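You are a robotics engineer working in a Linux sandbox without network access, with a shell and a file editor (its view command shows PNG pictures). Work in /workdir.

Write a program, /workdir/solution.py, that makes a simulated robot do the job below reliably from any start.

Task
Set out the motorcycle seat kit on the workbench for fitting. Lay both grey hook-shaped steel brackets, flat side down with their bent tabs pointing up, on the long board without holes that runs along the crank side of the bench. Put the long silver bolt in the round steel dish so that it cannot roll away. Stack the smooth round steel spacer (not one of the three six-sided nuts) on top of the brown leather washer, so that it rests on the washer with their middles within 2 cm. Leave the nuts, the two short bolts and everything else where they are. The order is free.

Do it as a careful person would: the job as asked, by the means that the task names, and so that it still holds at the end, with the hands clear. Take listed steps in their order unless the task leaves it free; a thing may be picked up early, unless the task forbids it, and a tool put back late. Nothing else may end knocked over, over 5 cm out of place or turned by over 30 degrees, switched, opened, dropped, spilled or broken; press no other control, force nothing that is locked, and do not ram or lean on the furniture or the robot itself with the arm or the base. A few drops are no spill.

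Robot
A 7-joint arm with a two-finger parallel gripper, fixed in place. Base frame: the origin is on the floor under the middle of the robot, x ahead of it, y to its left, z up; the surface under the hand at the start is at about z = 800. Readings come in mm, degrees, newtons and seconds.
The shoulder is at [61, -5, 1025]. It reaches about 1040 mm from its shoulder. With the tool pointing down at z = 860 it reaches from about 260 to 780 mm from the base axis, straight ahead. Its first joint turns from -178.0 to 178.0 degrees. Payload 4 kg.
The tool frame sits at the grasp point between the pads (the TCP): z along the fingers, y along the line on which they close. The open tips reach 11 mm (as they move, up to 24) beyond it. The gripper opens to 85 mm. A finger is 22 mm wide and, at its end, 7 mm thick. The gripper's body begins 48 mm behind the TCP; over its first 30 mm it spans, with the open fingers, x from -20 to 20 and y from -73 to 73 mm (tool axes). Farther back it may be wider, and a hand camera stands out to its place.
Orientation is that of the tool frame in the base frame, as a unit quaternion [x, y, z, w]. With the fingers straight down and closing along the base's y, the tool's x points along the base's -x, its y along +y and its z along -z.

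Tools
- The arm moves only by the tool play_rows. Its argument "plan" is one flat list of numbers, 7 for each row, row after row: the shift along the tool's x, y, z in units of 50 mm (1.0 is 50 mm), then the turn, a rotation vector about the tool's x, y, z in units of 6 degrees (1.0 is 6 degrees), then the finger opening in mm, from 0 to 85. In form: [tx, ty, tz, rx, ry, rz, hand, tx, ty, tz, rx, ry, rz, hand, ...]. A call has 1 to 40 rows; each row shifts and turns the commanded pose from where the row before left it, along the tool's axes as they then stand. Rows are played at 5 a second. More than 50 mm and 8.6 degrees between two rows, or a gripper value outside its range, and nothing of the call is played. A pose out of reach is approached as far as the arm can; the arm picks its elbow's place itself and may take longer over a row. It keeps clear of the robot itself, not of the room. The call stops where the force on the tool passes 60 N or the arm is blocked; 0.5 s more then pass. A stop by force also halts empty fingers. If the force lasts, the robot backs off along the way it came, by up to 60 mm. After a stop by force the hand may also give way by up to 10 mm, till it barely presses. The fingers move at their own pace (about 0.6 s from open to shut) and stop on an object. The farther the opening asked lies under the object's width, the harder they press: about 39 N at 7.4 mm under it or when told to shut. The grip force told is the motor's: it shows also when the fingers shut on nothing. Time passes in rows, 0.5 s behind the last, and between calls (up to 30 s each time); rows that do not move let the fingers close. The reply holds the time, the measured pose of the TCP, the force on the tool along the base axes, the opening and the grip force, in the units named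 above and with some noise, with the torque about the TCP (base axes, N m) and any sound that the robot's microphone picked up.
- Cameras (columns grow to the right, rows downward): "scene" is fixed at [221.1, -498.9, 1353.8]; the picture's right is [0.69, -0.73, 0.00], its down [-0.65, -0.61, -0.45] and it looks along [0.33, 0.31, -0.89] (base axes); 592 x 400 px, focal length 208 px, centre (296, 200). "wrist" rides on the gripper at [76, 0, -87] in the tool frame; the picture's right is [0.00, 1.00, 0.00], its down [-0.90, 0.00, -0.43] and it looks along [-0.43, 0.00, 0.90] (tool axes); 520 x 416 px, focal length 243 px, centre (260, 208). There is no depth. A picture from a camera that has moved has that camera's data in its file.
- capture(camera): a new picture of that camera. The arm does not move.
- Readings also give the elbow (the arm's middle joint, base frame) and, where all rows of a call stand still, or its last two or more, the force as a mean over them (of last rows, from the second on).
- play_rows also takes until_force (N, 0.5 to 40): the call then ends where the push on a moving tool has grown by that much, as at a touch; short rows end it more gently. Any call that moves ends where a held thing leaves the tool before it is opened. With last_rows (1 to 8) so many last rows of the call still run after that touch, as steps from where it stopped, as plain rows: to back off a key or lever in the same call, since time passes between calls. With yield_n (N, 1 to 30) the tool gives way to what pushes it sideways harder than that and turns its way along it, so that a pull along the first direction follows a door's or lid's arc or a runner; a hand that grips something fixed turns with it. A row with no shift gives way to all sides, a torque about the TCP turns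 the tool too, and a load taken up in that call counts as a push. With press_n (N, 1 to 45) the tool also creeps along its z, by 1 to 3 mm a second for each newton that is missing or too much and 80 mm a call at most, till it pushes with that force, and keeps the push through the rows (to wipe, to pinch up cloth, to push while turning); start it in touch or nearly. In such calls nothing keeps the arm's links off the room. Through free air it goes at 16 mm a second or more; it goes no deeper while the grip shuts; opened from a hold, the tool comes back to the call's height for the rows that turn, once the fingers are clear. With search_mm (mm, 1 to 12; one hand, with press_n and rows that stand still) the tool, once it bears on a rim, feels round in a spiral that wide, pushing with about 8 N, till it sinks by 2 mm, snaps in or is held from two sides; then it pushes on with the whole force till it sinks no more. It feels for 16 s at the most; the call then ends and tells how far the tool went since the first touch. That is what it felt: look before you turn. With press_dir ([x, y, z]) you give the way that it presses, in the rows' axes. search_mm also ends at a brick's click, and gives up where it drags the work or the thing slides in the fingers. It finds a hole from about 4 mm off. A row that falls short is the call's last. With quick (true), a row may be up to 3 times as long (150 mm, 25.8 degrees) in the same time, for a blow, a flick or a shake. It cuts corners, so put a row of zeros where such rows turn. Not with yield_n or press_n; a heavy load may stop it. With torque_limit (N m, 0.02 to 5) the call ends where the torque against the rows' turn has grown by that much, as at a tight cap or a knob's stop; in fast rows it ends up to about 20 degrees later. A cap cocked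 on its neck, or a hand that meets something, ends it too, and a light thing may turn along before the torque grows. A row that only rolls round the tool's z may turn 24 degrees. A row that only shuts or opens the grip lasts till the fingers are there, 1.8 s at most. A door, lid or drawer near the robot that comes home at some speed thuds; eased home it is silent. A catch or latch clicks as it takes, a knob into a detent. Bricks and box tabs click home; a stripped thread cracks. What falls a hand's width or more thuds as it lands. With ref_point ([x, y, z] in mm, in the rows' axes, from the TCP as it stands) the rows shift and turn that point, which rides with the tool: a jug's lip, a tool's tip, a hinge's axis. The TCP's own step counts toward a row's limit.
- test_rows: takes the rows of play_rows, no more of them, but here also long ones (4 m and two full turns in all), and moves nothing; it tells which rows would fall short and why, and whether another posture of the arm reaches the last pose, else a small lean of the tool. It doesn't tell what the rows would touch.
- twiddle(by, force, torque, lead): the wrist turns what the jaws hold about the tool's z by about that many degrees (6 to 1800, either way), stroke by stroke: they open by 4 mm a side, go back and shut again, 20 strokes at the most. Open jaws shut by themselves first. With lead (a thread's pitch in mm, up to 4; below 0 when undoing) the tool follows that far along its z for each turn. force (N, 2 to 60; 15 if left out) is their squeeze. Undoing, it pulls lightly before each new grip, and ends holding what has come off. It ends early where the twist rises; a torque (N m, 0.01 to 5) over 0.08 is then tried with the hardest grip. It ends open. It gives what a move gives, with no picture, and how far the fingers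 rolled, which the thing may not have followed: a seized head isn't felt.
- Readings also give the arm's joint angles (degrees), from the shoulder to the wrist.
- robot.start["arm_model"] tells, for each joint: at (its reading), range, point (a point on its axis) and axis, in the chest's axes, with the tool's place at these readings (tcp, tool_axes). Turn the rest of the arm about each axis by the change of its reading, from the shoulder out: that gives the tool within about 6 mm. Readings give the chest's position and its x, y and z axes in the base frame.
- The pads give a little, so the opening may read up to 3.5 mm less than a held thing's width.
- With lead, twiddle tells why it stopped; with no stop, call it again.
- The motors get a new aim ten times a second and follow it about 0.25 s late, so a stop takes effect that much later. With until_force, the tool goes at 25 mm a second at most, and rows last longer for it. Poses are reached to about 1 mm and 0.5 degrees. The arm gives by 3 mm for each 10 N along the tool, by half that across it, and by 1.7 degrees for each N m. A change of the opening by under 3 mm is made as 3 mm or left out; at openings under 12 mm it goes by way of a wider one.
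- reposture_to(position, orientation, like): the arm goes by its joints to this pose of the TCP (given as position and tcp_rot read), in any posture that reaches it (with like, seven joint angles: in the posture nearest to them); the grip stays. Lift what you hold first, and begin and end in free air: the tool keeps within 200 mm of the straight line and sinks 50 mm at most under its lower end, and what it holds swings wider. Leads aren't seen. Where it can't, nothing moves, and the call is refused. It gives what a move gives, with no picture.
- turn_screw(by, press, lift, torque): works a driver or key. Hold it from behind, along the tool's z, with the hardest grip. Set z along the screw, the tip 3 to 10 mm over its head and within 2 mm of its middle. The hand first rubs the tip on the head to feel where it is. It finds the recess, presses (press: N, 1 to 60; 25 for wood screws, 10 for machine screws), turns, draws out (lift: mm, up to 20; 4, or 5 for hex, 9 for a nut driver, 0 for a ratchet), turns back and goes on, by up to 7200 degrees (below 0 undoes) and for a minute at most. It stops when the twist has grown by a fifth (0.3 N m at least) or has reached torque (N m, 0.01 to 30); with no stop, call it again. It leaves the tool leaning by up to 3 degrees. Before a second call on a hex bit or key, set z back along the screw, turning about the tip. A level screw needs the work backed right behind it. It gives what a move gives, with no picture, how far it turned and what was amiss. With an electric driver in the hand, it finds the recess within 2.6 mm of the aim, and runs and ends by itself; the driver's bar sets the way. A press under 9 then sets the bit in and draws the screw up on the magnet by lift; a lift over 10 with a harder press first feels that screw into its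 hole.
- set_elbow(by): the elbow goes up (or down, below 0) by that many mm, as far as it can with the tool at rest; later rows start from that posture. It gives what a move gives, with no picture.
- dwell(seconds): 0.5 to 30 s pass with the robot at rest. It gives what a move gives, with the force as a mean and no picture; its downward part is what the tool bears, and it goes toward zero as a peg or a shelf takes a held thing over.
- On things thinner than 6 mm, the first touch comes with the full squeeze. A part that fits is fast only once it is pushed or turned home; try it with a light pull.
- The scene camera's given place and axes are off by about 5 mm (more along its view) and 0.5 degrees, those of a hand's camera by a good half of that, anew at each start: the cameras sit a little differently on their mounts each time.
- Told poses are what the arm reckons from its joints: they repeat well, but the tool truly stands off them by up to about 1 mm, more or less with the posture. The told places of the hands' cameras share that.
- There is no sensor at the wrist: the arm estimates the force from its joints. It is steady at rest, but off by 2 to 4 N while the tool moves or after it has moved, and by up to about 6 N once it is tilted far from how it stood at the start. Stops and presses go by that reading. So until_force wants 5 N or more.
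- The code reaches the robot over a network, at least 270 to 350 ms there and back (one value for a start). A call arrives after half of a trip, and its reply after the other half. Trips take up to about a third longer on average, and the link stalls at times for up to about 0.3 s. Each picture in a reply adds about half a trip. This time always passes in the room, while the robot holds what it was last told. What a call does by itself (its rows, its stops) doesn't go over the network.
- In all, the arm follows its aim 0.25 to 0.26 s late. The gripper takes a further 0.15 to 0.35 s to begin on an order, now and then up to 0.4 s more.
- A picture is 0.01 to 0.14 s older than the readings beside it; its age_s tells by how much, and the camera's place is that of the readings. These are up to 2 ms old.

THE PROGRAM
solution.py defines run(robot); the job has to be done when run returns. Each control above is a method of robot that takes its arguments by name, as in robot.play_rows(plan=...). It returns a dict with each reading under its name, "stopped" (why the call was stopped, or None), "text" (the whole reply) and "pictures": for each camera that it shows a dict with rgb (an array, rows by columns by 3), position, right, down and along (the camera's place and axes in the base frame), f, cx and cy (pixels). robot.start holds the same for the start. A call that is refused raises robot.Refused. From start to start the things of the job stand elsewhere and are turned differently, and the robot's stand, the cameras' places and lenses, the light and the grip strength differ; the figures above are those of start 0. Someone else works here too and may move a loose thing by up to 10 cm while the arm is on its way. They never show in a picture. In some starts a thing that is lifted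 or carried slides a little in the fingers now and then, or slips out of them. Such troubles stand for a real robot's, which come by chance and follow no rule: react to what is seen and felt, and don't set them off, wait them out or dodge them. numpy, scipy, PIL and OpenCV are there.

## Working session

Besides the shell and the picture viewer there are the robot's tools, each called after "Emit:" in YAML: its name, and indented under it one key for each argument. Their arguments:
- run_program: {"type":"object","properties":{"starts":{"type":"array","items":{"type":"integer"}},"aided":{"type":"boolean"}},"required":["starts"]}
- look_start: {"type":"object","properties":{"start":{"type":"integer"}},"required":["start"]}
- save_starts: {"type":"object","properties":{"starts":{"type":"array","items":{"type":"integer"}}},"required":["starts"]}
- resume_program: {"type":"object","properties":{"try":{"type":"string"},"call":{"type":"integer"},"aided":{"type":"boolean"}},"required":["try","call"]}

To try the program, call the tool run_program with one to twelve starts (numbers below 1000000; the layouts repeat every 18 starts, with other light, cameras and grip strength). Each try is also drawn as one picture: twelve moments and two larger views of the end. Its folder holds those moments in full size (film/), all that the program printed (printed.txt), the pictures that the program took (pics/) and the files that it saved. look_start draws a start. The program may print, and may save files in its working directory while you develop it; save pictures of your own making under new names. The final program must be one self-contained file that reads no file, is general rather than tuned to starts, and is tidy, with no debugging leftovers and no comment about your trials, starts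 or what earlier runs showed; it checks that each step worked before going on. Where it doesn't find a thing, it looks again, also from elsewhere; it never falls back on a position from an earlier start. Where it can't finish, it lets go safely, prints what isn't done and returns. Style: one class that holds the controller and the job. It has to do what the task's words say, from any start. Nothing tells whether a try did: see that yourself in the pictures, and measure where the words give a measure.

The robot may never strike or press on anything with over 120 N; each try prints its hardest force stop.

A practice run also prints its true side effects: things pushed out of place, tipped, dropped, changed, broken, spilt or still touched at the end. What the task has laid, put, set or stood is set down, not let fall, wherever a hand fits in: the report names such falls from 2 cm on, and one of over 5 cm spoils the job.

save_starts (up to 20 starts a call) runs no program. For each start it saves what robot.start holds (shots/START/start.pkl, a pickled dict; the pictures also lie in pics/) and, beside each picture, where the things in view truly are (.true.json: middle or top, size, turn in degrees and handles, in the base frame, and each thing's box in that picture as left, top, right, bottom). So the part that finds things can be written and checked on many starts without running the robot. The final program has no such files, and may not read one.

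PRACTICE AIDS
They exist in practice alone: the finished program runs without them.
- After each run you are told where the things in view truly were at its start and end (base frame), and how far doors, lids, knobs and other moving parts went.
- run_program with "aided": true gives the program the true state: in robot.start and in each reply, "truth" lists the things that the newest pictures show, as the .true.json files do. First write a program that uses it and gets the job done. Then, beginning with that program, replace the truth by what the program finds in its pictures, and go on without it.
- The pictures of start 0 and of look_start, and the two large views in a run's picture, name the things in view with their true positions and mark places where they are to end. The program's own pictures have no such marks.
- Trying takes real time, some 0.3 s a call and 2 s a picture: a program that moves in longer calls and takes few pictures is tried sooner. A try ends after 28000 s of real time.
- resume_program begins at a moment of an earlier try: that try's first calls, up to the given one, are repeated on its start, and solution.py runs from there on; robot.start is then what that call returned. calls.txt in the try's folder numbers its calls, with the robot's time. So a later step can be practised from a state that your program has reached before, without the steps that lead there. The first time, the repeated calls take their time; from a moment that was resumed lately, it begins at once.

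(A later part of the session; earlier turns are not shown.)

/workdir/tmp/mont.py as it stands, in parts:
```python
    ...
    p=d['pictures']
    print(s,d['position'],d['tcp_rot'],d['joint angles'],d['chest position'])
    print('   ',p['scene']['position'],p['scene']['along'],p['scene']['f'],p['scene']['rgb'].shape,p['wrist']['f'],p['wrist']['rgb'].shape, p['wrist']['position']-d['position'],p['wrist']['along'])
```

View /workdir/tmp/scene0.png

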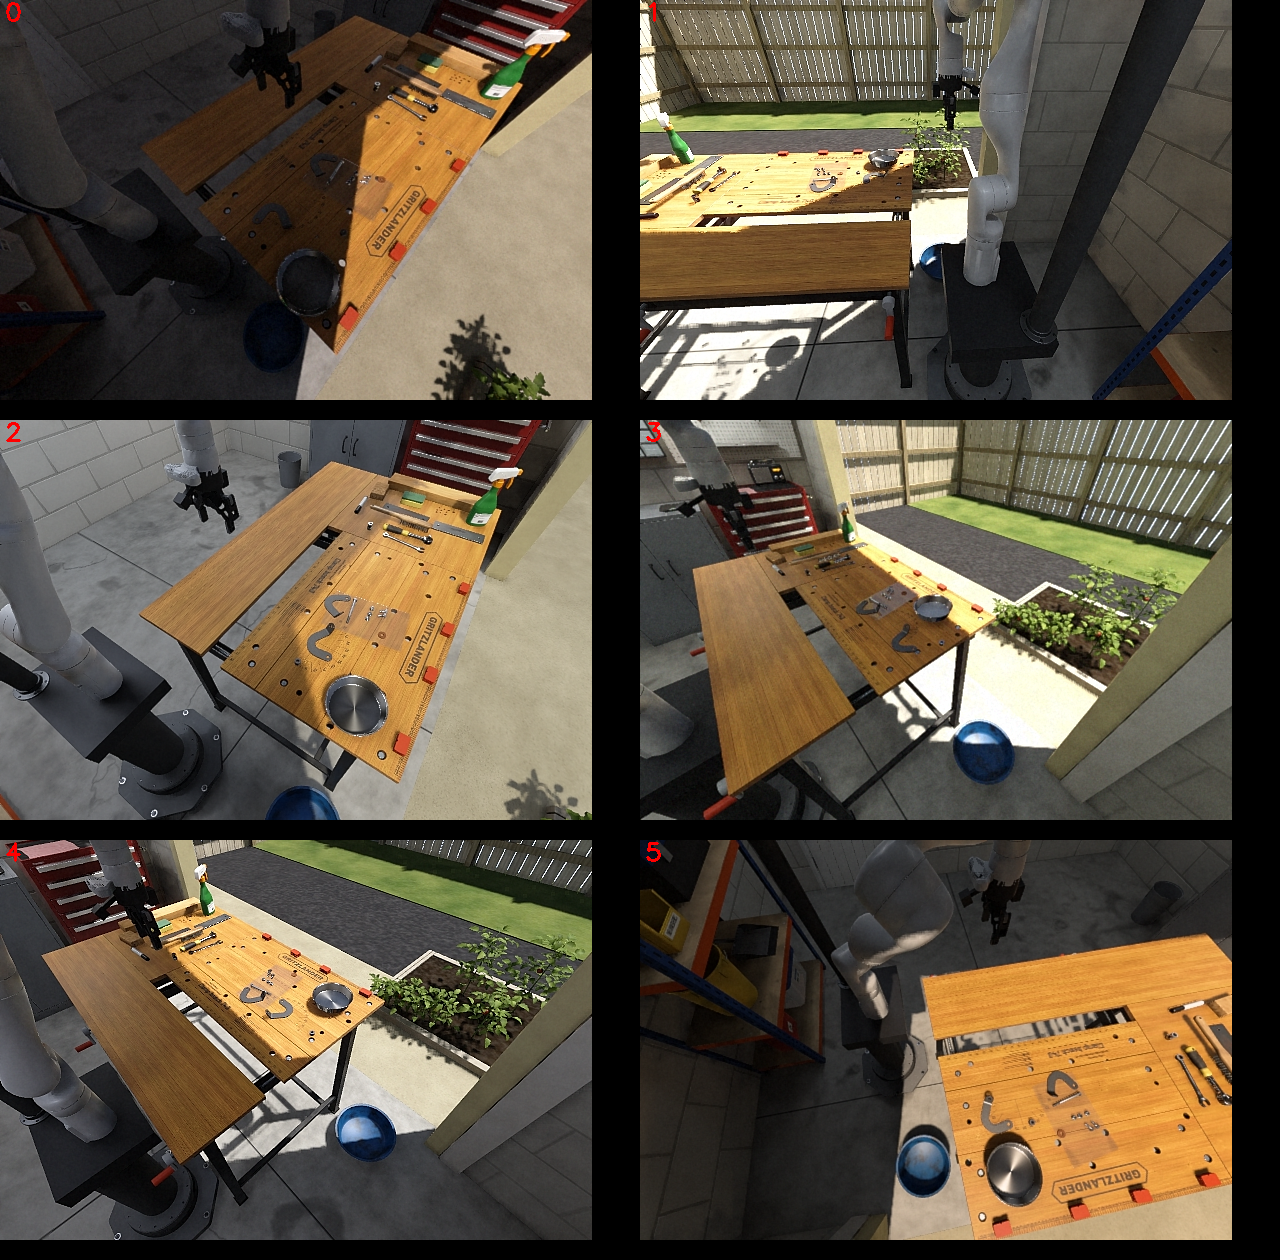

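View /workdir/tmp/scene1.png

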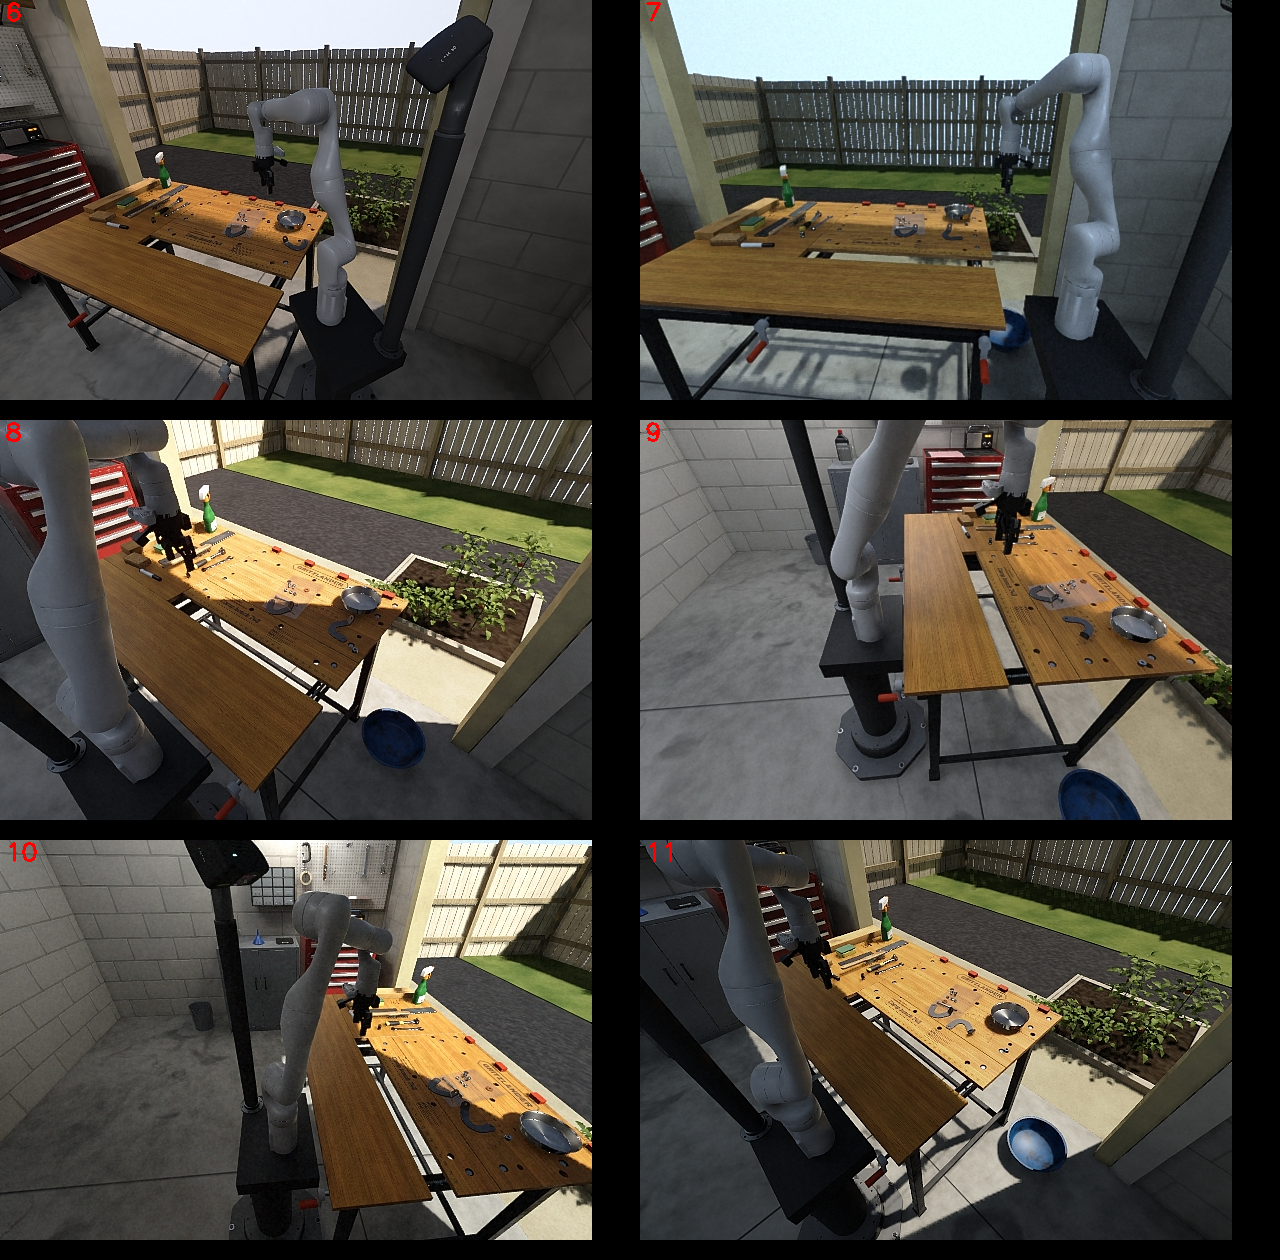

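View /workdir/tmp/scene2.png

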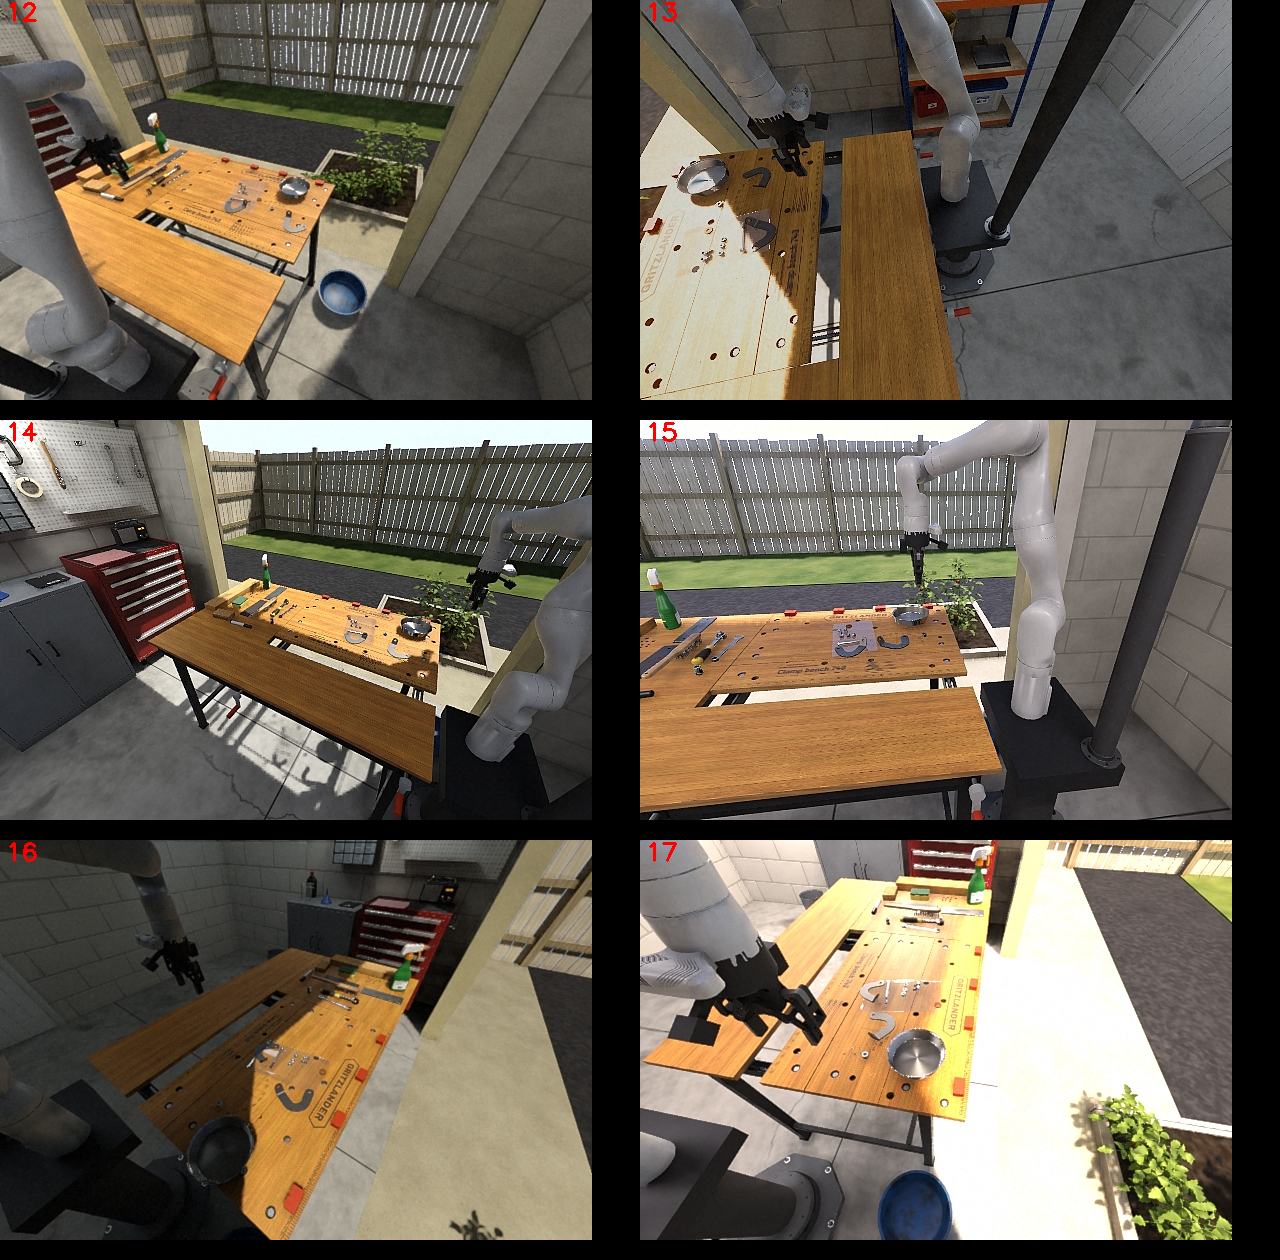

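```bash
cd /workdir; python3 - <<'E'
import json
for s in range(18):
    t={}
    L=json.load(open(f'/workdir/shots/{s}/pics/000_scene.true.json'))['things']
    print(s)
    for o in L:
        if o['name'] in('lock nut','short bolt'): continue
        print('   ',o['name'],o.get('centre',o.get('top')),o.get('yaw'),o.get('tilt'),o.get('axis',''),o.get('foot_top_z',''), o.get('corners',''), [ (k,o[k]) for k in o if k not in ('name','centre','size','yaw','tilt','foot_top_z','box','corners','own_corners','axis','now','shut_open','moves','lies_open','top_z')])
E
```

```text
0
    right seat bracket [343.0, -310.0, 816.0] 92.0 0  [800.0, 832.0]  []
    left seat bracket [587.0, -282.0, 816.0] 180.0 0  [800.0, 832.0]  []
    long bolt [587.0, -334.0, 806.0] -78.0 92  [798.0, 813.0]  []
    steel parts dish [282.0, -487.0, 821.0] 3.0 0  [800.0, 842.0]  []
    steel spacer [445.0, -475.0, 805.0] 23.0 0  [800.0, 811.0]  []
    leather washer [668.0, -458.0, 803.0] -15.0 179  [800.0, 805.0]  []
    vice jaw [583.0, -176.0, 789.0] None None [0.0, 1.0, 0.0]   []
    zip bag [588.0, -387.0, 800.0] None None   [[531.0, -519.0, 801.0], [682.0, -495.0, 803.0], [644.0, -250.0, 800.0], [493.0, -274.0, 801.0]] []
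1
    right seat bracket [422.0, -497.0, 816.0] 3.0 0  [800.0, 832.0]  []
    bench front strip [897.0, -60.0, 800.0] 180.0 None    [('top', [897.0, -60.0, 800.0])]
    left seat bracket [637.0, -431.0, 816.0] 180.0 0  [800.0, 832.0]  []
    long bolt [637.0, -484.0, 806.0] -78.0 92  [798.0, 813.0]  []
    steel parts dish [400.0, -640.0, 821.0] 180.0 0  [800.0, 842.0]  []
    steel spacer [509.0, -539.0, 805.0] 75.0 0  [800.0, 811.0]  []
    leather washer [588.0, -541.0, 803.0] 143.0 0  [801.0, 805.0]  []
2
    right seat bracket [490.0, -469.0, 816.0] 180.0 0  [800.0, 832.0]  []
    bench front strip [896.0, -60.0, 800.0] 180.0 None    [('top', [896.0, -60.0, 800.0])]
    left seat bracket [637.0, -432.0, 816.0] 180.0 0  [800.0, 832.0]  []
    long bolt [636.0, -484.0, 806.0] -78.0 92  [798.0, 813.0]  []
    steel parts dish [354.0, -630.0, 821.0] 95.0 0  [800.0, 842.0]  []
    steel spacer [390.0, -440.0, 805.0] 72.0 0  [800.0, 811.0]  []
    leather washer [605.0, -601.0, 803.0] -133.0 0  [801.0, 805.0]  []
    vice jaw [633.0, -326.0, 789.0] None None [0.0, 1.0, 0.0]   []
    right vice crank [318.0, -3.0, 739.0] None None [0.0, 1.0, 0.0]   [('handles', [[318.0, 131.0, 698.0]]), ('pivot', [318.0, 64.0, 754.0])]
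3
    right seat bracket [694.0, -163.0, 816.0] -137.0 0  [800.0, 832.0]  []
    bench front strip [310.0, 347.0, 800.0] -90.0 None    [('top', [310.0, 347.0, 800.0])]
    left seat bracket [681.0, 87.0, 816.0] -90.0 0  [800.0, 832.0]  []
    long bolt [734.0, 87.0, 806.0] 12.0 92  [798.0, 813.0]  []
    steel parts dish [862.0, -114.0, 821.0] 4.0 0  [800.0, 842.0]  []
    steel spacer [774.0, -259.0, 805.0] 99.0 0  [800.0, 811.0]  []
    leather washer [860.0, 80.0, 803.0] 116.0 0  [800.0, 805.0]  []
    vice jaw [576.0, 83.0, 789.0] None None [-1.0, 0.0, 0.0]   []
4
    right seat bracket [705.0, -47.0, 816.0] -9.0 0  [800.0, 832.0]  []
    bench front strip [310.0, 346.0, 800.0] -90.0 None    [('top', [310.0, 346.0, 800.0])]
    left seat bracket [681.0, 87.0, 816.0] -90.0 0  [800.0, 832.0]  []
    long bolt [734.0, 87.0, 806.0] 12.0 92  [798.0, 813.0]  []
    steel parts dish [877.0, -157.0, 821.0] 105.0 0  [800.0, 842.0]  []
    steel spacer [711.0, -214.0, 805.0] 124.0 0  [800.0, 811.0]  []
    leather washer [899.0, 71.0, 803.0] 178.0 0  [800.0, 805.0]  []
    vice jaw [576.0, 83.0, 789.0] None None [-1.0, 0.0, 0.0]   []
5
    right seat bracket [400.0, -483.0, 816.0] -88.0 0  [800.0, 832.0]  []
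    bench front strip [896.0, -60.0, 800.0] 180.0 None    [('top', [896.0, -60.0, 800.0])]
    left seat bracket [637.0, -432.0, 816.0] 180.0 0  [800.0, 832.0]  []
    long bolt [636.0, -484.0, 806.0] -78.0 92  [798.0, 813.0]  []
    steel parts dish [400.0, -640.0, 821.0] 180.0 0  [800.0, 842.0]  []
    steel spacer [505.0, -528.0, 805.0] -94.0 0  [800.0, 811.0]  []
    leather washer [582.0, -575.0, 803.0] -59.0 1  [800.0, 805.0]  []
    right vice crank [318.0, -3.0, 739.0] None None [0.0, 1.0, 0.0]   [('handles', [[318.0, 131.0, 698.0]]), ('pivot', [318.0, 64.0, 754.0])]
6
    right seat bracket [47.0, -348.0, 816.0] 137.0 0  [800.0, 832.0]  []
    bench front strip [733.0, -464.0, 800.0] 135.0 None    [('top', [733.0, -464.0, 800.0])]
    left seat bracket [287.0, -543.0, 816.0] 135.0 0  [800.0, 832.0]  []
    long bolt [250.0, -580.0, 806.0] -123.0 92  [798.0, 813.0]  []
    steel parts dish [1.0, -503.0, 821.0] 133.0 0  [800.0, 842.0]  []
    steel spacer [105.0, -564.0, 805.0] 94.0 0  [800.0, 811.0]  []
    leather washer [170.0, -728.0, 803.0] 75.0 0  [800.0, 805.0]  []
    zip bag [213.0, -618.0, 800.0] None None   [[80.0, -671.0, 801.0], [203.0, -762.0, 801.0], [349.0, -562.0, 800.0], [226.0, -471.0, 801.0]] []
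    vice jaw [359.0, -466.0, 789.0] None None [0.71, 0.71, 0.0]   []
    bench dog [-9.0, -715.0, 796.0] 136.0 0  [776.0, 817.0]  []
    bench dog [-156.0, -564.0, 796.0] 138.0 0  [776.0, 817.0]  []
7
    right seat bracket [425.0, -440.0, 816.0] 100.0 0  [800.0, 832.0]  []
    bench front strip [896.0, -60.0, 800.0] 180.0 None    [('top', [896.0, -60.0, 800.0])]
    left seat bracket [637.0, -432.0, 816.0] 180.0 0  [800.0, 832.0]  []
    long bolt [636.0, -484.0, 806.0] -78.0 92  [798.0, 813.0]  []
    steel parts dish [400.0, -640.0, 821.0] 180.0 0  [800.0, 842.0]  []
    steel spacer [358.0, -542.0, 805.0] -50.0 0  [800.0, 811.0]  []
    leather washer [669.0, -503.0, 803.0] 180.0 0  [801.0, 805.0]  []
    bench dog [338.0, -759.0, 796.0] -177.0 0  [776.0, 817.0]  []
8
    right seat bracket [739.0, -171.0, 816.0] 170.0 0  [800.0, 832.0]  []
    bench front strip [310.0, 346.0, 800.0] -90.0 None    [('top', [310.0, 346.0, 800.0])]
    left seat bracket [681.0, 87.0, 816.0] -90.0 0  [800.0, 832.0]  []
    long bolt [734.0, 86.0, 806.0] 12.0 92  [798.0, 813.0]  []
    steel parts dish [890.0, -150.0, 821.0] -90.0 0  [800.0, 842.0]  []
    steel spacer [673.0, -254.0, 805.0] -175.0 0  [800.0, 811.0]  []
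    leather washer [841.0, 67.0, 803.0] 118.0 0  [801.0, 805.0]  []
    vice jaw [576.0, 83.0, 789.0] None None [-1.0, 0.0, 0.0]   []
    left vice crank [253.0, 399.0, 739.0] None None [-1.0, 0.0, 0.0]   [('handles', [[119.0, 399.0, 698.0]]), ('pivot', [186.0, 399.0, 754.0])]
9
    right seat bracket [728.0, -104.0, 816.0] 69.0 0  [800.0, 832.0]  []
    bench front strip [310.0, 346.0, 800.0] -90.0 None    [('top', [310.0, 346.0, 800.0])]
    left seat bracket [681.0, 87.0, 816.0] -90.0 0  [800.0, 832.0]  []
    long bolt [734.0, 86.0, 806.0] 12.0 92  [798.0, 813.0]  []
    steel parts dish [891.0, -126.0, 821.0] 6.0 0  [800.0, 842.0]  []
    steel spacer [828.0, -256.0, 805.0] 121.0 0  [800.0, 811.0]  []
    leather washer [887.0, 157.0, 803.0] 39.0 0  [801.0, 805.0]  []
    vice jaw [576.0, 83.0, 789.0] None None [-1.0, 0.0, 0.0]   []
    zip bag [786.0, 88.0, 800.0] None None   [[918.0, 31.0, 801.0], [895.0, 182.0, 800.0], [650.0, 144.0, 800.0], [674.0, -7.0, 801.0]] []
10
    right seat bracket [719.0, -10.0, 816.0] -90.0 0  [800.0, 832.0]  []
    bench front strip [310.0, 396.0, 800.0] -90.0 None    [('top', [310.0, 396.0, 800.0])]
    left seat bracket [681.0, 137.0, 816.0] -90.0 0  [800.0, 832.0]  []
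    long bolt [734.0, 136.0, 806.0] 12.0 92  [798.0, 813.0]  []
    steel parts dish [890.0, -100.0, 821.0] -90.0 0  [800.0, 842.0]  []
    steel spacer [776.0, -93.0, 805.0] -138.0 0  [800.0, 811.0]  []
    vice jaw [576.0, 133.0, 789.0] None None [-1.0, 0.0, 0.0]   []
    left vice crank [253.0, 449.0, 739.0] None None [-1.0, 0.0, 0.0]   [('handles', [[119.0, 449.0, 698.0]]), ('pivot', [186.0, 449.0, 754.0])]
    thirteen millimetre socket [600.0, 575.0, 814.0] -90.0 0  [800.0, 828.0]  []
11
    right seat bracket [677.0, -2.0, 816.0] 87.0 0  [800.0, 832.0]  []
    bench front strip [310.0, 397.0, 800.0] -90.0 None    [('top', [310.0, 397.0, 800.0])]
    left seat bracket [681.0, 137.0, 816.0] -90.0 0  [800.0, 832.0]  []
    long bolt [734.0, 137.0, 806.0] 12.0 92  [798.0, 813.0]  []
    steel parts dish [844.0, -100.0, 821.0] 77.0 0  [800.0, 842.0]  []
    leather washer [753.0, 169.0, 803.0] -90.0 0  [801.0, 805.0]  []
    left vice crank [253.0, 449.0, 739.0] None None [-1.0, 0.0, 0.0]   [('handles', [[119.0, 449.0, 698.0]]), ('pivot', [186.0, 449.0, 754.0])]
    vice jaw [576.0, 133.0, 789.0] None None [-1.0, 0.0, 0.0]   []
    marker cap [505.0, 665.0, 810.0] 5.0 90  [800.0, 820.0]  []
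12
    right seat bracket [697.0, -204.0, 816.0] -138.0 0  [800.0, 832.0]  []
    bench front strip [310.0, 346.0, 800.0] -90.0 None    [('top', [310.0, 346.0, 800.0])]
    left seat bracket [681.0, 87.0, 816.0] -90.0 0  [800.0, 832.0]  []
    long bolt [734.0, 86.0, 806.0] 12.0 92  [798.0, 813.0]  []
    steel parts dish [896.0, -122.0, 821.0] 97.0 0  [800.0, 842.0]  []
    steel spacer [737.0, -80.0, 805.0] 135.0 0  [800.0, 811.0]  []
    thirteen millimetre socket [600.0, 525.0, 814.0] -90.0 0  [800.0, 828.0]  []
    left vice crank [253.0, 399.0, 739.0] None None [-1.0, 0.0, 0.0]   [('handles', [[119.0, 399.0, 698.0]]), ('pivot', [186.0, 399.0, 754.0])]
    marker cap [505.0, 615.0, 810.0] 5.0 90  [800.0, 820.0]  []
    vice jaw [576.0, 83.0, 789.0] None None [-1.0, 0.0, 0.0]   []
    marker pen [500.0, 666.0, 809.0] 5.0 90  [800.0, 819.0]  []
13
    right seat bracket [733.0, -131.0, 816.0] -74.0 0  [800.0, 832.0]  []
    bench front strip [310.0, 346.0, 800.0] -90.0 None    [('top', [310.0, 346.0, 800.0])]
    left seat bracket [681.0, 87.0, 816.0] -90.0 0  [800.0, 832.0]  []
    long bolt [734.0, 86.0, 806.0] 12.0 92  [798.0, 813.0]  []
    steel parts dish [890.0, -150.0, 821.0] -90.0 0  [800.0, 842.0]  []
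    steel spacer [832.0, -44.0, 805.0] 112.0 0  [800.0, 811.0]  []
    leather washer [844.0, 46.0, 803.0] -66.0 0  [801.0, 805.0]  []
    vice jaw [576.0, 83.0, 789.0] None None [-1.0, 0.0, 0.0]   []
    zip bag [786.0, 88.0, 800.0] None None   [[918.0, 31.0, 801.0], [895.0, 182.0, 801.0], [650.0, 144.0, 800.0], [674.0, -7.0, 801.0]] []
14
    right seat bracket [385.0, -297.0, 816.0] 110.0 0  [800.0, 832.0]  []
    bench front strip [847.0, 90.0, 800.0] 180.0 None    [('top', [847.0, 90.0, 800.0])]
    left seat bracket [587.0, -281.0, 816.0] 180.0 0  [800.0, 832.0]  []
    long bolt [587.0, -334.0, 806.0] -78.0 92  [798.0, 813.0]  []
    steel parts dish [333.0, -495.0, 821.0] -12.0 0  [800.0, 842.0]  []
    steel spacer [459.0, -391.0, 805.0] -8.0 0  [800.0, 811.0]  []
    leather washer [676.0, -469.0, 803.0] -115.0 2  [800.0, 805.0]  []
    bench dog [288.0, -609.0, 796.0] -177.0 0  [776.0, 817.0]  []
15
    right seat bracket [440.0, -319.0, 816.0] 180.0 0  [800.0, 832.0]  []
    bench front strip [847.0, 90.0, 800.0] 180.0 None    [('top', [847.0, 90.0, 800.0])]
    left seat bracket [587.0, -282.0, 816.0] 180.0 0  [800.0, 832.0]  []
    long bolt [587.0, -334.0, 806.0] -78.0 92  [798.0, 813.0]  []
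    steel parts dish [369.0, -484.0, 821.0] 13.0 0  [800.0, 842.0]  []
    steel spacer [327.0, -355.0, 805.0] -54.0 0  [800.0, 811.0]  []
    leather washer [617.0, -468.0, 803.0] 177.0 0  [801.0, 805.0]  []
    zip bag [588.0, -387.0, 800.0] None None   [[531.0, -519.0, 801.0], [682.0, -495.0, 801.0], [644.0, -250.0, 801.0], [493.0, -274.0, 801.0]] []
    vice jaw [583.0, -176.0, 789.0] None None [0.0, 1.0, 0.0]   []
    bench dog [288.0, -609.0, 796.0] -177.0 0  [776.0, 817.0]  []
    bench dog [499.0, -612.0, 796.0] -179.0 0  [776.0, 817.0]  []
16
    right seat bracket [494.0, -466.0, 816.0] -84.0 0  [800.0, 832.0]  []
    bench front strip [847.0, 90.0, 800.0] 180.0 None    [('top', [847.0, 90.0, 800.0])]
    left seat bracket [587.0, -282.0, 816.0] 180.0 0  [800.0, 832.0]  []
    long bolt [587.0, -334.0, 806.0] -78.0 92  [798.0, 813.0]  []
    steel parts dish [272.0, -416.0, 821.0] 95.0 0  [800.0, 842.0]  []
    steel spacer [352.0, -306.0, 805.0] -47.0 0  [800.0, 811.0]  []
    leather washer [622.0, -497.0, 803.0] 49.0 0  [800.0, 805.0]  []
    vice jaw [583.0, -176.0, 789.0] None None [0.0, 1.0, 0.0]   []
    zip bag [588.0, -387.0, 800.0] None None   [[531.0, -519.0, 800.0], [682.0, -495.0, 801.0], [644.0, -250.0, 800.0], [493.0, -274.0, 801.0]] []
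    right vice crank [268.0, 147.0, 739.0] None None [0.0, 1.0, 0.0]   [('handles', [[268.0, 281.0, 698.0]]), ('pivot', [268.0, 214.0, 754.0])]
17
    right seat bracket [489.0, -402.0, 816.0] -5.0 0  [800.0, 832.0]  []
    bench front strip [897.0, 40.0, 800.0] 180.0 None    [('top', [897.0, 40.0, 800.0])]
    left seat bracket [637.0, -332.0, 816.0] 180.0 0  [800.0, 832.0]  []
    long bolt [636.0, -384.0, 806.0] -78.0 92  [798.0, 813.0]  []
    steel parts dish [400.0, -540.0, 821.0] 180.0 0  [800.0, 842.0]  []
    steel spacer [386.0, -401.0, 805.0] -110.0 0  [800.0, 811.0]  []
    leather washer [613.0, -557.0, 803.0] 12.0 0  [800.0, 805.0]  []
    bench dog [338.0, -659.0, 796.0] -177.0 0  [776.0, 817.0]  []
```

```bash
cd /workdir; cat > tmp/mont2.py <<'E'
import pickle, json, numpy as np, cv2
ims=[]
for s in range(18):
    d=pickle.load(open(f'shots/{s}/start.pkl','rb'))
    a=d['pictures']['wrist']['rgb'].copy()
    cv2.putText(a,str(s),(5,20),0,0.8,(255,0,0),2)
    ims.append(a)
for g in range(2):
    m=np.vstack([np.hstack(ims[i:i+3]) for i in range(g*9,g*9+9,3)])
    cv2.imwrite(f'tmp/wrist{g}.png',m[:,:,::-1])
E
python3 tmp/mont2.py; grep -o '{"name": "bench front[^}]*}' shots/1/pics/000_scene.true.json shots/6/pics/000_scene.true.json
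```

```text
shots/1/pics/000_scene.true.json:{"name": "bench front strip", "top": [897.0, -60.0, 800.0], "size": [1240.0, 260.0], "yaw": 180.0}
shots/6/pics/000_scene.true.json:{"name": "bench front strip", "top": [733.0, -464.0, 800.0], "size": [1240.0, 260.0], "yaw": 135.0}
```

View /workdir/tmp/wrist0.png

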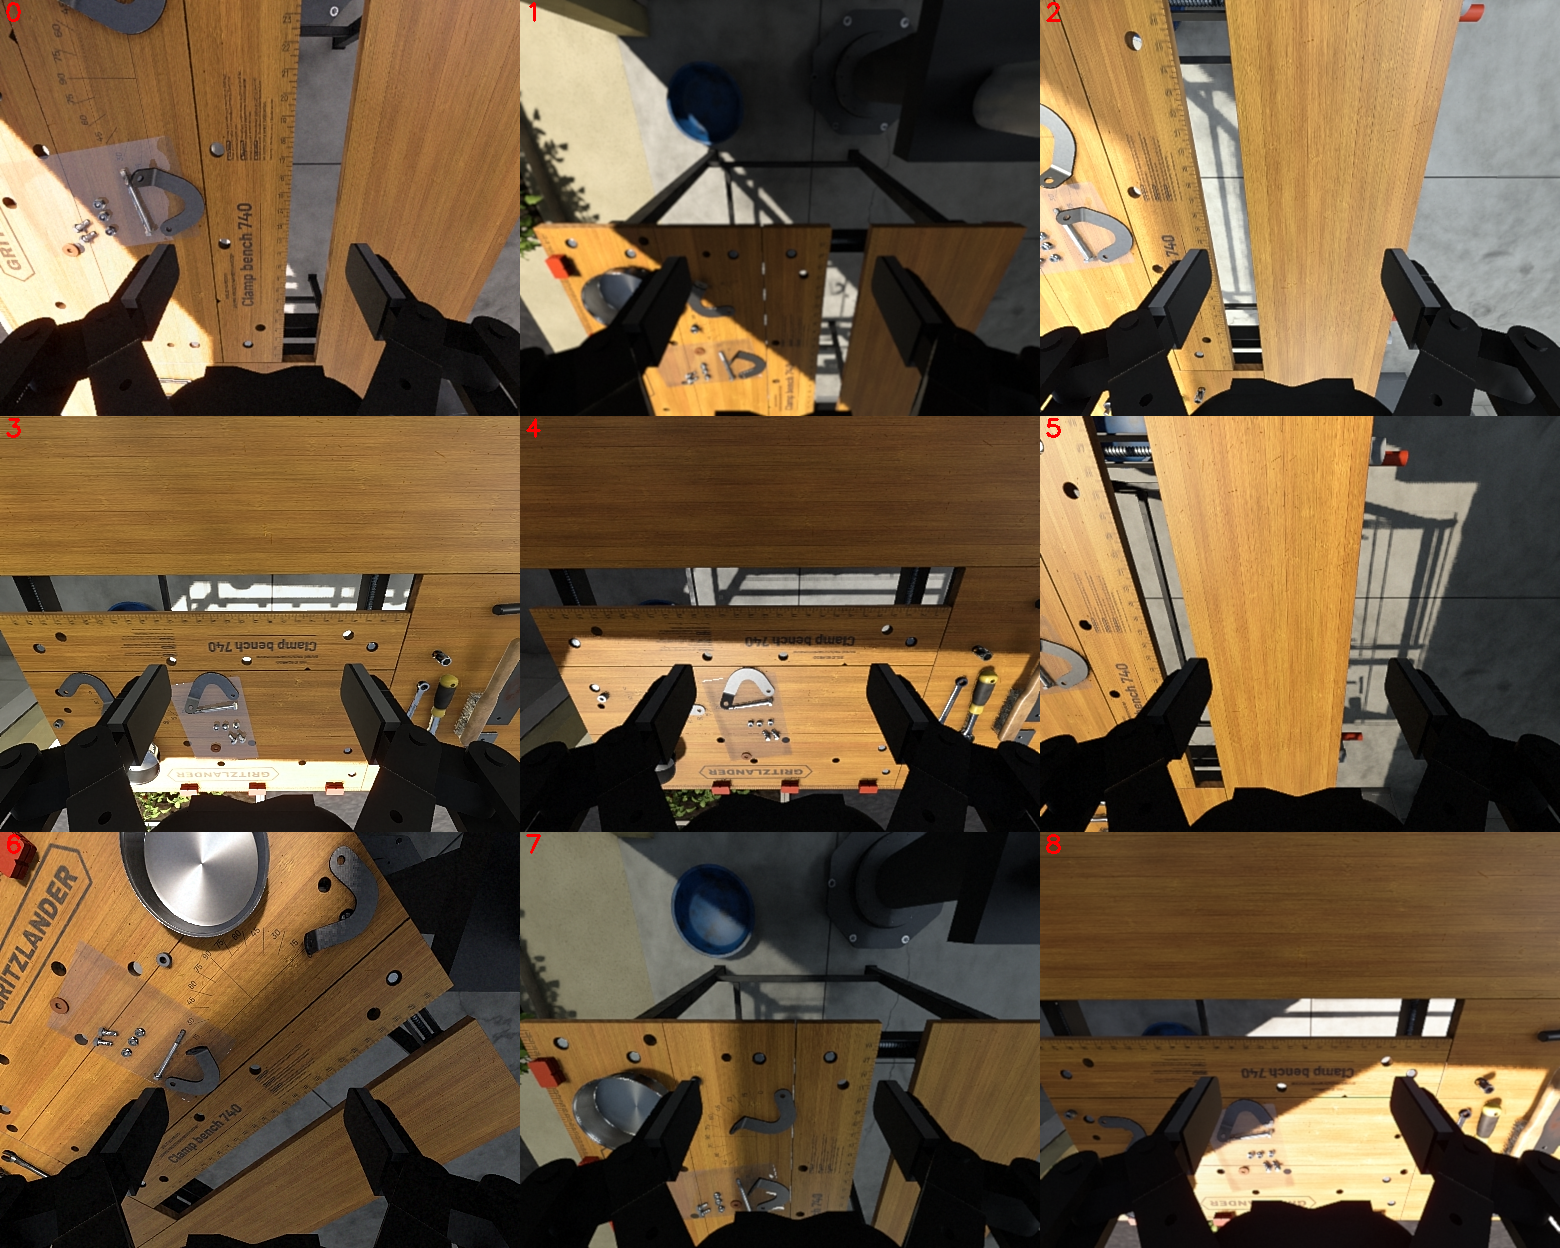

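```bash
cd /workdir; cat > solution.py <<'E'
import numpy as np, pickle, time
from scipy.spatial.transform import Rotation as Rot
CAM=np.array([76.,0,-87]); PITCH=np.degrees(np.arctan2(.43,.9024))
def frame(az,lean):
    return (Rot.from_euler('z',az,degrees=True)*Rot.from_euler('x',180,degrees=True)*Rot.from_euler('y',lean,degrees=True)).as_matrix()
class C:
    def __init__(s,r):
        s.r=r; s.st=r.start; s.truth={}; s.note(r.start); s.shots=[]
    def note(s,o):
        s.st=o
        for t in o.get('truth',[]) or []:
            if isinstance(t,dict): s.truth[t['name']]=t
    def pose(s): return np.array(s.st['position']),Rot.from_quat(s.st['tcp_rot']).as_matrix()
    def go(s,p,R,w=85,**k):
        p0,R0=s.pose(); rv=Rot.from_matrix(R0.T@R).as_rotvec()
        n=int(max(1,np.ceil(np.linalg.norm(p-p0)/45),np.ceil(np.degrees(np.linalg.norm(rv))/8)))
        rows=[];Rc=R0
        for i in range(n):
            rows+=list(Rc.T@(p-p0)/n/50)+list(np.degrees(rv)/n/6)+[w]
            Rc=Rc@Rot.from_rotvec(rv/n).as_matrix()
        t=time.time()
        s.note(s.r.play_rows(plan=[float(x) for x in rows],**k))
        print('go',p.round(),n,'err',(s.pose()[0]-p).round(1),s.st['stopped'],s.st['joint angles'],list(s.st['pictures']),round(time.time()-t,1))
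    def shot(s,tag):
        o=s.r.capture(camera='wrist'); s.note(o)
        s.shots.append((tag,o['pictures']['wrist'],o['position'],o['tcp_rot'],o['width']))
def run(robot):
    c=C(robot)
    print(type(robot.start['truth']), robot.start['truth'])
    b=np.array(c.truth['left seat bracket']['centre'])
    az=np.degrees(np.arctan2(b[1],b[0]-60))
    R=frame(az,PITCH)
    print(R)
    u=np.array([np.cos(np.radians(az)),np.sin(np.radians(az)),0])
    p=np.array([60,0,1250])+u*550
    o=robot.reposture_to(position=list(p),orientation=list(Rot.from_matrix(R).as_quat()),like=[az,20,0,60,0,70,0]); c.note(o)
    print(o['text'])
    c.shot('over')
    print(c.st['text'])
    for name in ['left seat bracket','right seat bracket','long bolt','steel spacer','leather washer','steel parts dish']:
        if name not in c.truth: continue
        b=np.array(c.truth[name]['centre']); az=np.degrees(np.arctan2(b[1],b[0]-60))
        for h,lean in((260,PITCH),(170,PITCH)):
            R=frame(az,lean); cam=np.array([b[0],b[1],800+h])-R[:,0]*[1,1,0]*h*.1
            c.go(cam-R@CAM,R)
            c.shot(name)
    print(c.st['text'])
    print(robot.test_rows(plan=[0,0,0,0,0,40,85])['text'])
    print(robot.test_rows(plan=[10,0,0,0,0,0,85]))
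    for w in (40,20,0):
        p,R=c.pose(); c.go(p+[0,0,20],R,w); c.shot('w')
    print(c.st['text'])
    pickle.dump((c.shots,c.truth),open('shots.pkl','wb'))
E
```

```text
(no output)
```

Emit:
run_program:
  starts: [2,4]
  aided: true

```text
start 2: the program crashed; ended at 9 s after 2 calls; force stops 0; side effects: none; picture: runs/003_start2/film.png
truly, at the start (base frame, mm): right seat bracket middle [490.0, -469.0, 816.0], turned 180.0 degrees; bench front strip top [896.0, -60.0, 800.0], turned 180.0 degrees; left seat bracket middle [637.0, -432.0, 816.0], turned 180.0 degrees; long bolt middle [636.0, -484.0, 806.0], turned -78.0 degrees; steel parts dish middle [354.0, -630.0, 821.0], turned 95.0 degrees; steel spacer middle [390.0, -440.0, 805.0], turned 72.0 degrees; leather washer middle [605.0, -601.0, 803.0], turned -133.0 degrees; vice jaw middle [633.0, -326.0, 789.0], slid to 0.0 (shut -2.0, open 65.0); right vice crank middle [318.0, -3.0, 739.0], turned to 0.0 degrees (shut -144.0, open 4680.0)
truly, at the end (base frame, mm): right seat bracket middle [490.0, -469.0, 816.0], turned 180.0 degrees; bench front strip top [896.0, -60.0, 800.0], turned 180.0 degrees; left seat bracket middle [637.0, -432.0, 816.0], turned 180.0 degrees; long bolt middle [636.0, -484.0, 806.0], turned -78.0 degrees; steel parts dish middle [354.0, -630.0, 821.0], turned 95.0 degrees; steel spacer middle [390.0, -440.0, 805.0], turned 72.0 degrees; leather washer middle [605.0, -601.0, 803.0], turned -133.0 degrees
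truly, parts that move: vice jaw slides from -2 (shut) to 65 (open) mm: 0 at the start, 0 to 0 on the way, 0 at the end; right vice crank turns from -144 (shut) to 4680 (open) degrees: 0 at the start, 0 to 0 on the way, 0 at the end
<class 'list'> [{'name': 'right seat bracket', 'centre': [490.0, -469.0, 816.0], 'size': [113.0, 91.0, 32.0], 'yaw': 180.0, 'tilt': 0, 'foot_top_z': [800.0, 832.0]}, {'name': 'bench front strip', 'top': [896.0, -60.0, 800.0], 'size': [1240.0, 260.0], 'yaw': 180.0}, {'name': 'left seat bracket', 'centre': [637.0, -432.0, 816.0], 'size': [111.0, 83.0, 32.0], 'yaw': 180.0, 'tilt': 0, 'foot_top_z': [800.0, 832.0]}, {'name': 'long bolt', 'centre': [636.0, -484.0, 806.0], 'size': [15.0, 13.0, 100.0], 'yaw': -78.0, 'tilt': 92, 'foot_top_z': [798.0, 813.0]}, {'name': 'steel parts dish', 'centre': [354.0, -630.0, 821.0], 'size': [150.0, 146.0, 42.0], 'yaw': 95.0, 'tilt': 0, 'foot_top_z': [800.0, 842.0]}, {'name': 'steel spacer', 'centre': [390.0, -440.0, 805.0], 'size': [18.0, 18.0, 11.0], 'yaw': 72.0, 'tilt': 0, 'foot_top_z': [800.0, 811.0]}, {'name': 'leather washer', 'centre': [605.0, -601.0, 803.0], 'size': [24.0, 24.0, 4.0], 'yaw': -133.0, 'tilt': 0, 'foot_top_z': [801.0, 805.0]}, {'name': 'vice jaw', 'centre': [633.0, -326.0, 789.0], 'moves': 'slides', 'axis': [0.0, 1.0, 0.0], 'now': 0.0, 'shut_open': [-2.0, 65.0]}, {'name': 'right vice crank', 'centre': [318.0, -3.0, 739.0], 'handles': [[318.0, 131.0, 698.0]], 'moves': 'turns', 'axis': [0.0, 1.0, 0.0], 'pivot': [318.0, 64.0, 754.0], 'now': 0.0, 'shut_open': [-144.0, 4680.0]}]
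[[ 7.22650255e-01 -5.99333866e-01  3.44347972e-01]
 [-5.41048372e-01 -8.00499168e-01 -2.57813386e-01]
 [ 4.30166558e-01  1.38777878e-16 -9.02749540e-01]]
time: 8.7
position: [499.9, -329.4, 1250.5]
tcp_rot: [0.926, -0.308, 0.209, 0.068]
force: [0.6, -0.8, -1.1]
torque: [0.04, 0.02, 0.0]
width: 85.1
grip_force: 0.0
joint angles: [-36.9, 16.5, 0.5, 54.7, -0.6, 83.5, 0.5]
elbow: [152.1, -76.3, 1428.0]
chest position: [0.0, -0.0, 1024.6]
chest axes: [[1.0, 0.0, 0.0], [0.0, 1.0, 0.0], [0.0, 0.0, 1.0]]
Traceback (most recent call last):
  File "solution.py", line 38, in run
    c.shot('over')
    ~~~~~~^^^^^^^^
  File "solution.py", line 26, in shot
    s.shots.append((tag,o['pictures']['wrist'],o['position'],o['tcp_rot'],o['width']))
                                               ~^^^^^^^^^^^^
KeyError: 'position'

start 4: the program crashed; ended at 9 s after 2 calls; force stops 0; side effects: none; picture: runs/003_start4/film.png
truly, at the start (base frame, mm): right seat bracket middle [705.0, -47.0, 816.0], turned -9.0 degrees; bench front strip top [310.0, 346.0, 800.0], turned -90.0 degrees; left seat bracket middle [681.0, 87.0, 816.0], turned -90.0 degrees; long bolt middle [734.0, 87.0, 806.0], turned 12.0 degrees; steel parts dish middle [877.0, -157.0, 821.0], turned 105.0 degrees; steel spacer middle [711.0, -214.0, 805.0], turned 124.0 degrees; leather washer middle [899.0, 71.0, 803.0], turned 178.0 degrees; vice jaw middle [576.0, 83.0, 789.0], slid to 0.0 (shut -2.0, open 65.0)
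truly, at the end (base frame, mm): right seat bracket middle [705.0, -47.0, 816.0], turned -9.0 degrees; bench front strip top [310.0, 346.0, 800.0], turned -90.0 degrees; left seat bracket middle [681.0, 87.0, 816.0], turned -90.0 degrees; long bolt middle [734.0, 87.0, 806.0], turned 12.0 degrees; steel parts dish middle [877.0, -157.0, 821.0], turned 105.0 degrees; steel spacer middle [711.0, -214.0, 805.0], turned 124.0 degrees; leather washer middle [899.0, 71.0, 803.0], turned 178.0 degrees
truly, parts that move: vice jaw slides from -2 (shut) to 65 (open) mm: 0 at the start, 0 to 0 on the way, 0 at the end
<class 'list'> [{'name': 'right seat bracket', 'centre': [705.0, -47.0, 816.0], 'size': [113.0, 91.0, 32.0], 'yaw': -9.0, 'tilt': 0, 'foot_top_z': [800.0, 832.0]}, {'name': 'bench front strip', 'top': [310.0, 346.0, 800.0], 'size': [1240.0, 260.0], 'yaw': -90.0}, {'name': 'left seat bracket', 'centre': [681.0, 87.0, 816.0], 'size': [111.0, 83.0, 32.0], 'yaw': -90.0, 'tilt': 0, 'foot_top_z': [800.0, 832.0]}, {'name': 'long bolt', 'centre': [734.0, 87.0, 806.0], 'size': [15.0, 13.0, 100.0], 'yaw': 12.0, 'tilt': 92, 'foot_top_z': [798.0, 813.0]}, {'name': 'steel parts dish', 'centre': [877.0, -157.0, 821.0], 'size': [150.0, 146.0, 42.0], 'yaw': 105.0, 'tilt': 0, 'foot_top_z': [800.0, 842.0]}, {'name': 'steel spacer', 'centre': [711.0, -214.0, 805.0], 'size': [18.0, 18.0, 11.0], 'yaw': 124.0, 'tilt': 0, 'foot_top_z': [800.0, 811.0]}, {'name': 'leather washer', 'centre': [899.0, 71.0, 803.0], 'size': [24.0, 24.0, 4.0], 'yaw': 178.0, 'tilt': 0, 'foot_top_z': [800.0, 805.0]}, {'name': 'vice jaw', 'centre': [576.0, 83.0, 789.0], 'moves': 'slides', 'axis': [-1.0, 0.0, 0.0], 'now': 0.0, 'shut_open': [-2.0, 65.0]}]
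[[ 8.94018692e-01  1.38741688e-01  4.26006247e-01]
 [ 1.25248995e-01 -9.90328604e-01  5.96820346e-02]
 [ 4.30166558e-01  1.24900090e-16 -9.02749540e-01]]
time: 8.3
position: [604.5, 76.0, 1249.8]
tcp_rot: [0.973, 0.067, 0.219, -0.013]
force: [-1.4, 2.2, -1.8]
torque: [-0.29, -0.22, -0.13]
width: 85.1
grip_force: 0.0
joint angles: [6.3, 16.6, -2.7, 54.7, 1.4, 83.4, -0.7]
elbow: [180.0, 8.2, 1428.1]
chest position: [0.1, 0.1, 1024.7]
chest axes: [[1.0, 0.0, 0.0], [0.0, 1.0, 0.0], [0.0, 0.0, 1.0]]
Traceback (most recent call last):
  File "solution.py", line 38, in run
    c.shot('over')
    ~~~~~~^^^^^^^^
  File "solution.py", line 26, in shot
    s.shots.append((tag,o['pictures']['wrist'],o['position'],o['tcp_rot'],o['width']))
                                               ~^^^^^^^^^^^^
KeyError: 'position'
```

```bash
cd /workdir; python3 - <<'E'
s=open('solution.py').read()
s=s.replace("        s.st=o\n","        if 'position' in o: s.st=o\n")
s=s.replace("o['position'],o['tcp_rot'],o['width']))","s.st['position'],s.st['tcp_rot'],s.st['width']))\n        if tag=='over': print({k:v for k,v in o.items() if k not in('pictures','truth')})")
s=s.replace("    print(type(robot.start['truth']), robot.start['truth'])\n","")
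open('solution.py','w').write(s)
E
```

```text
(no output)
```

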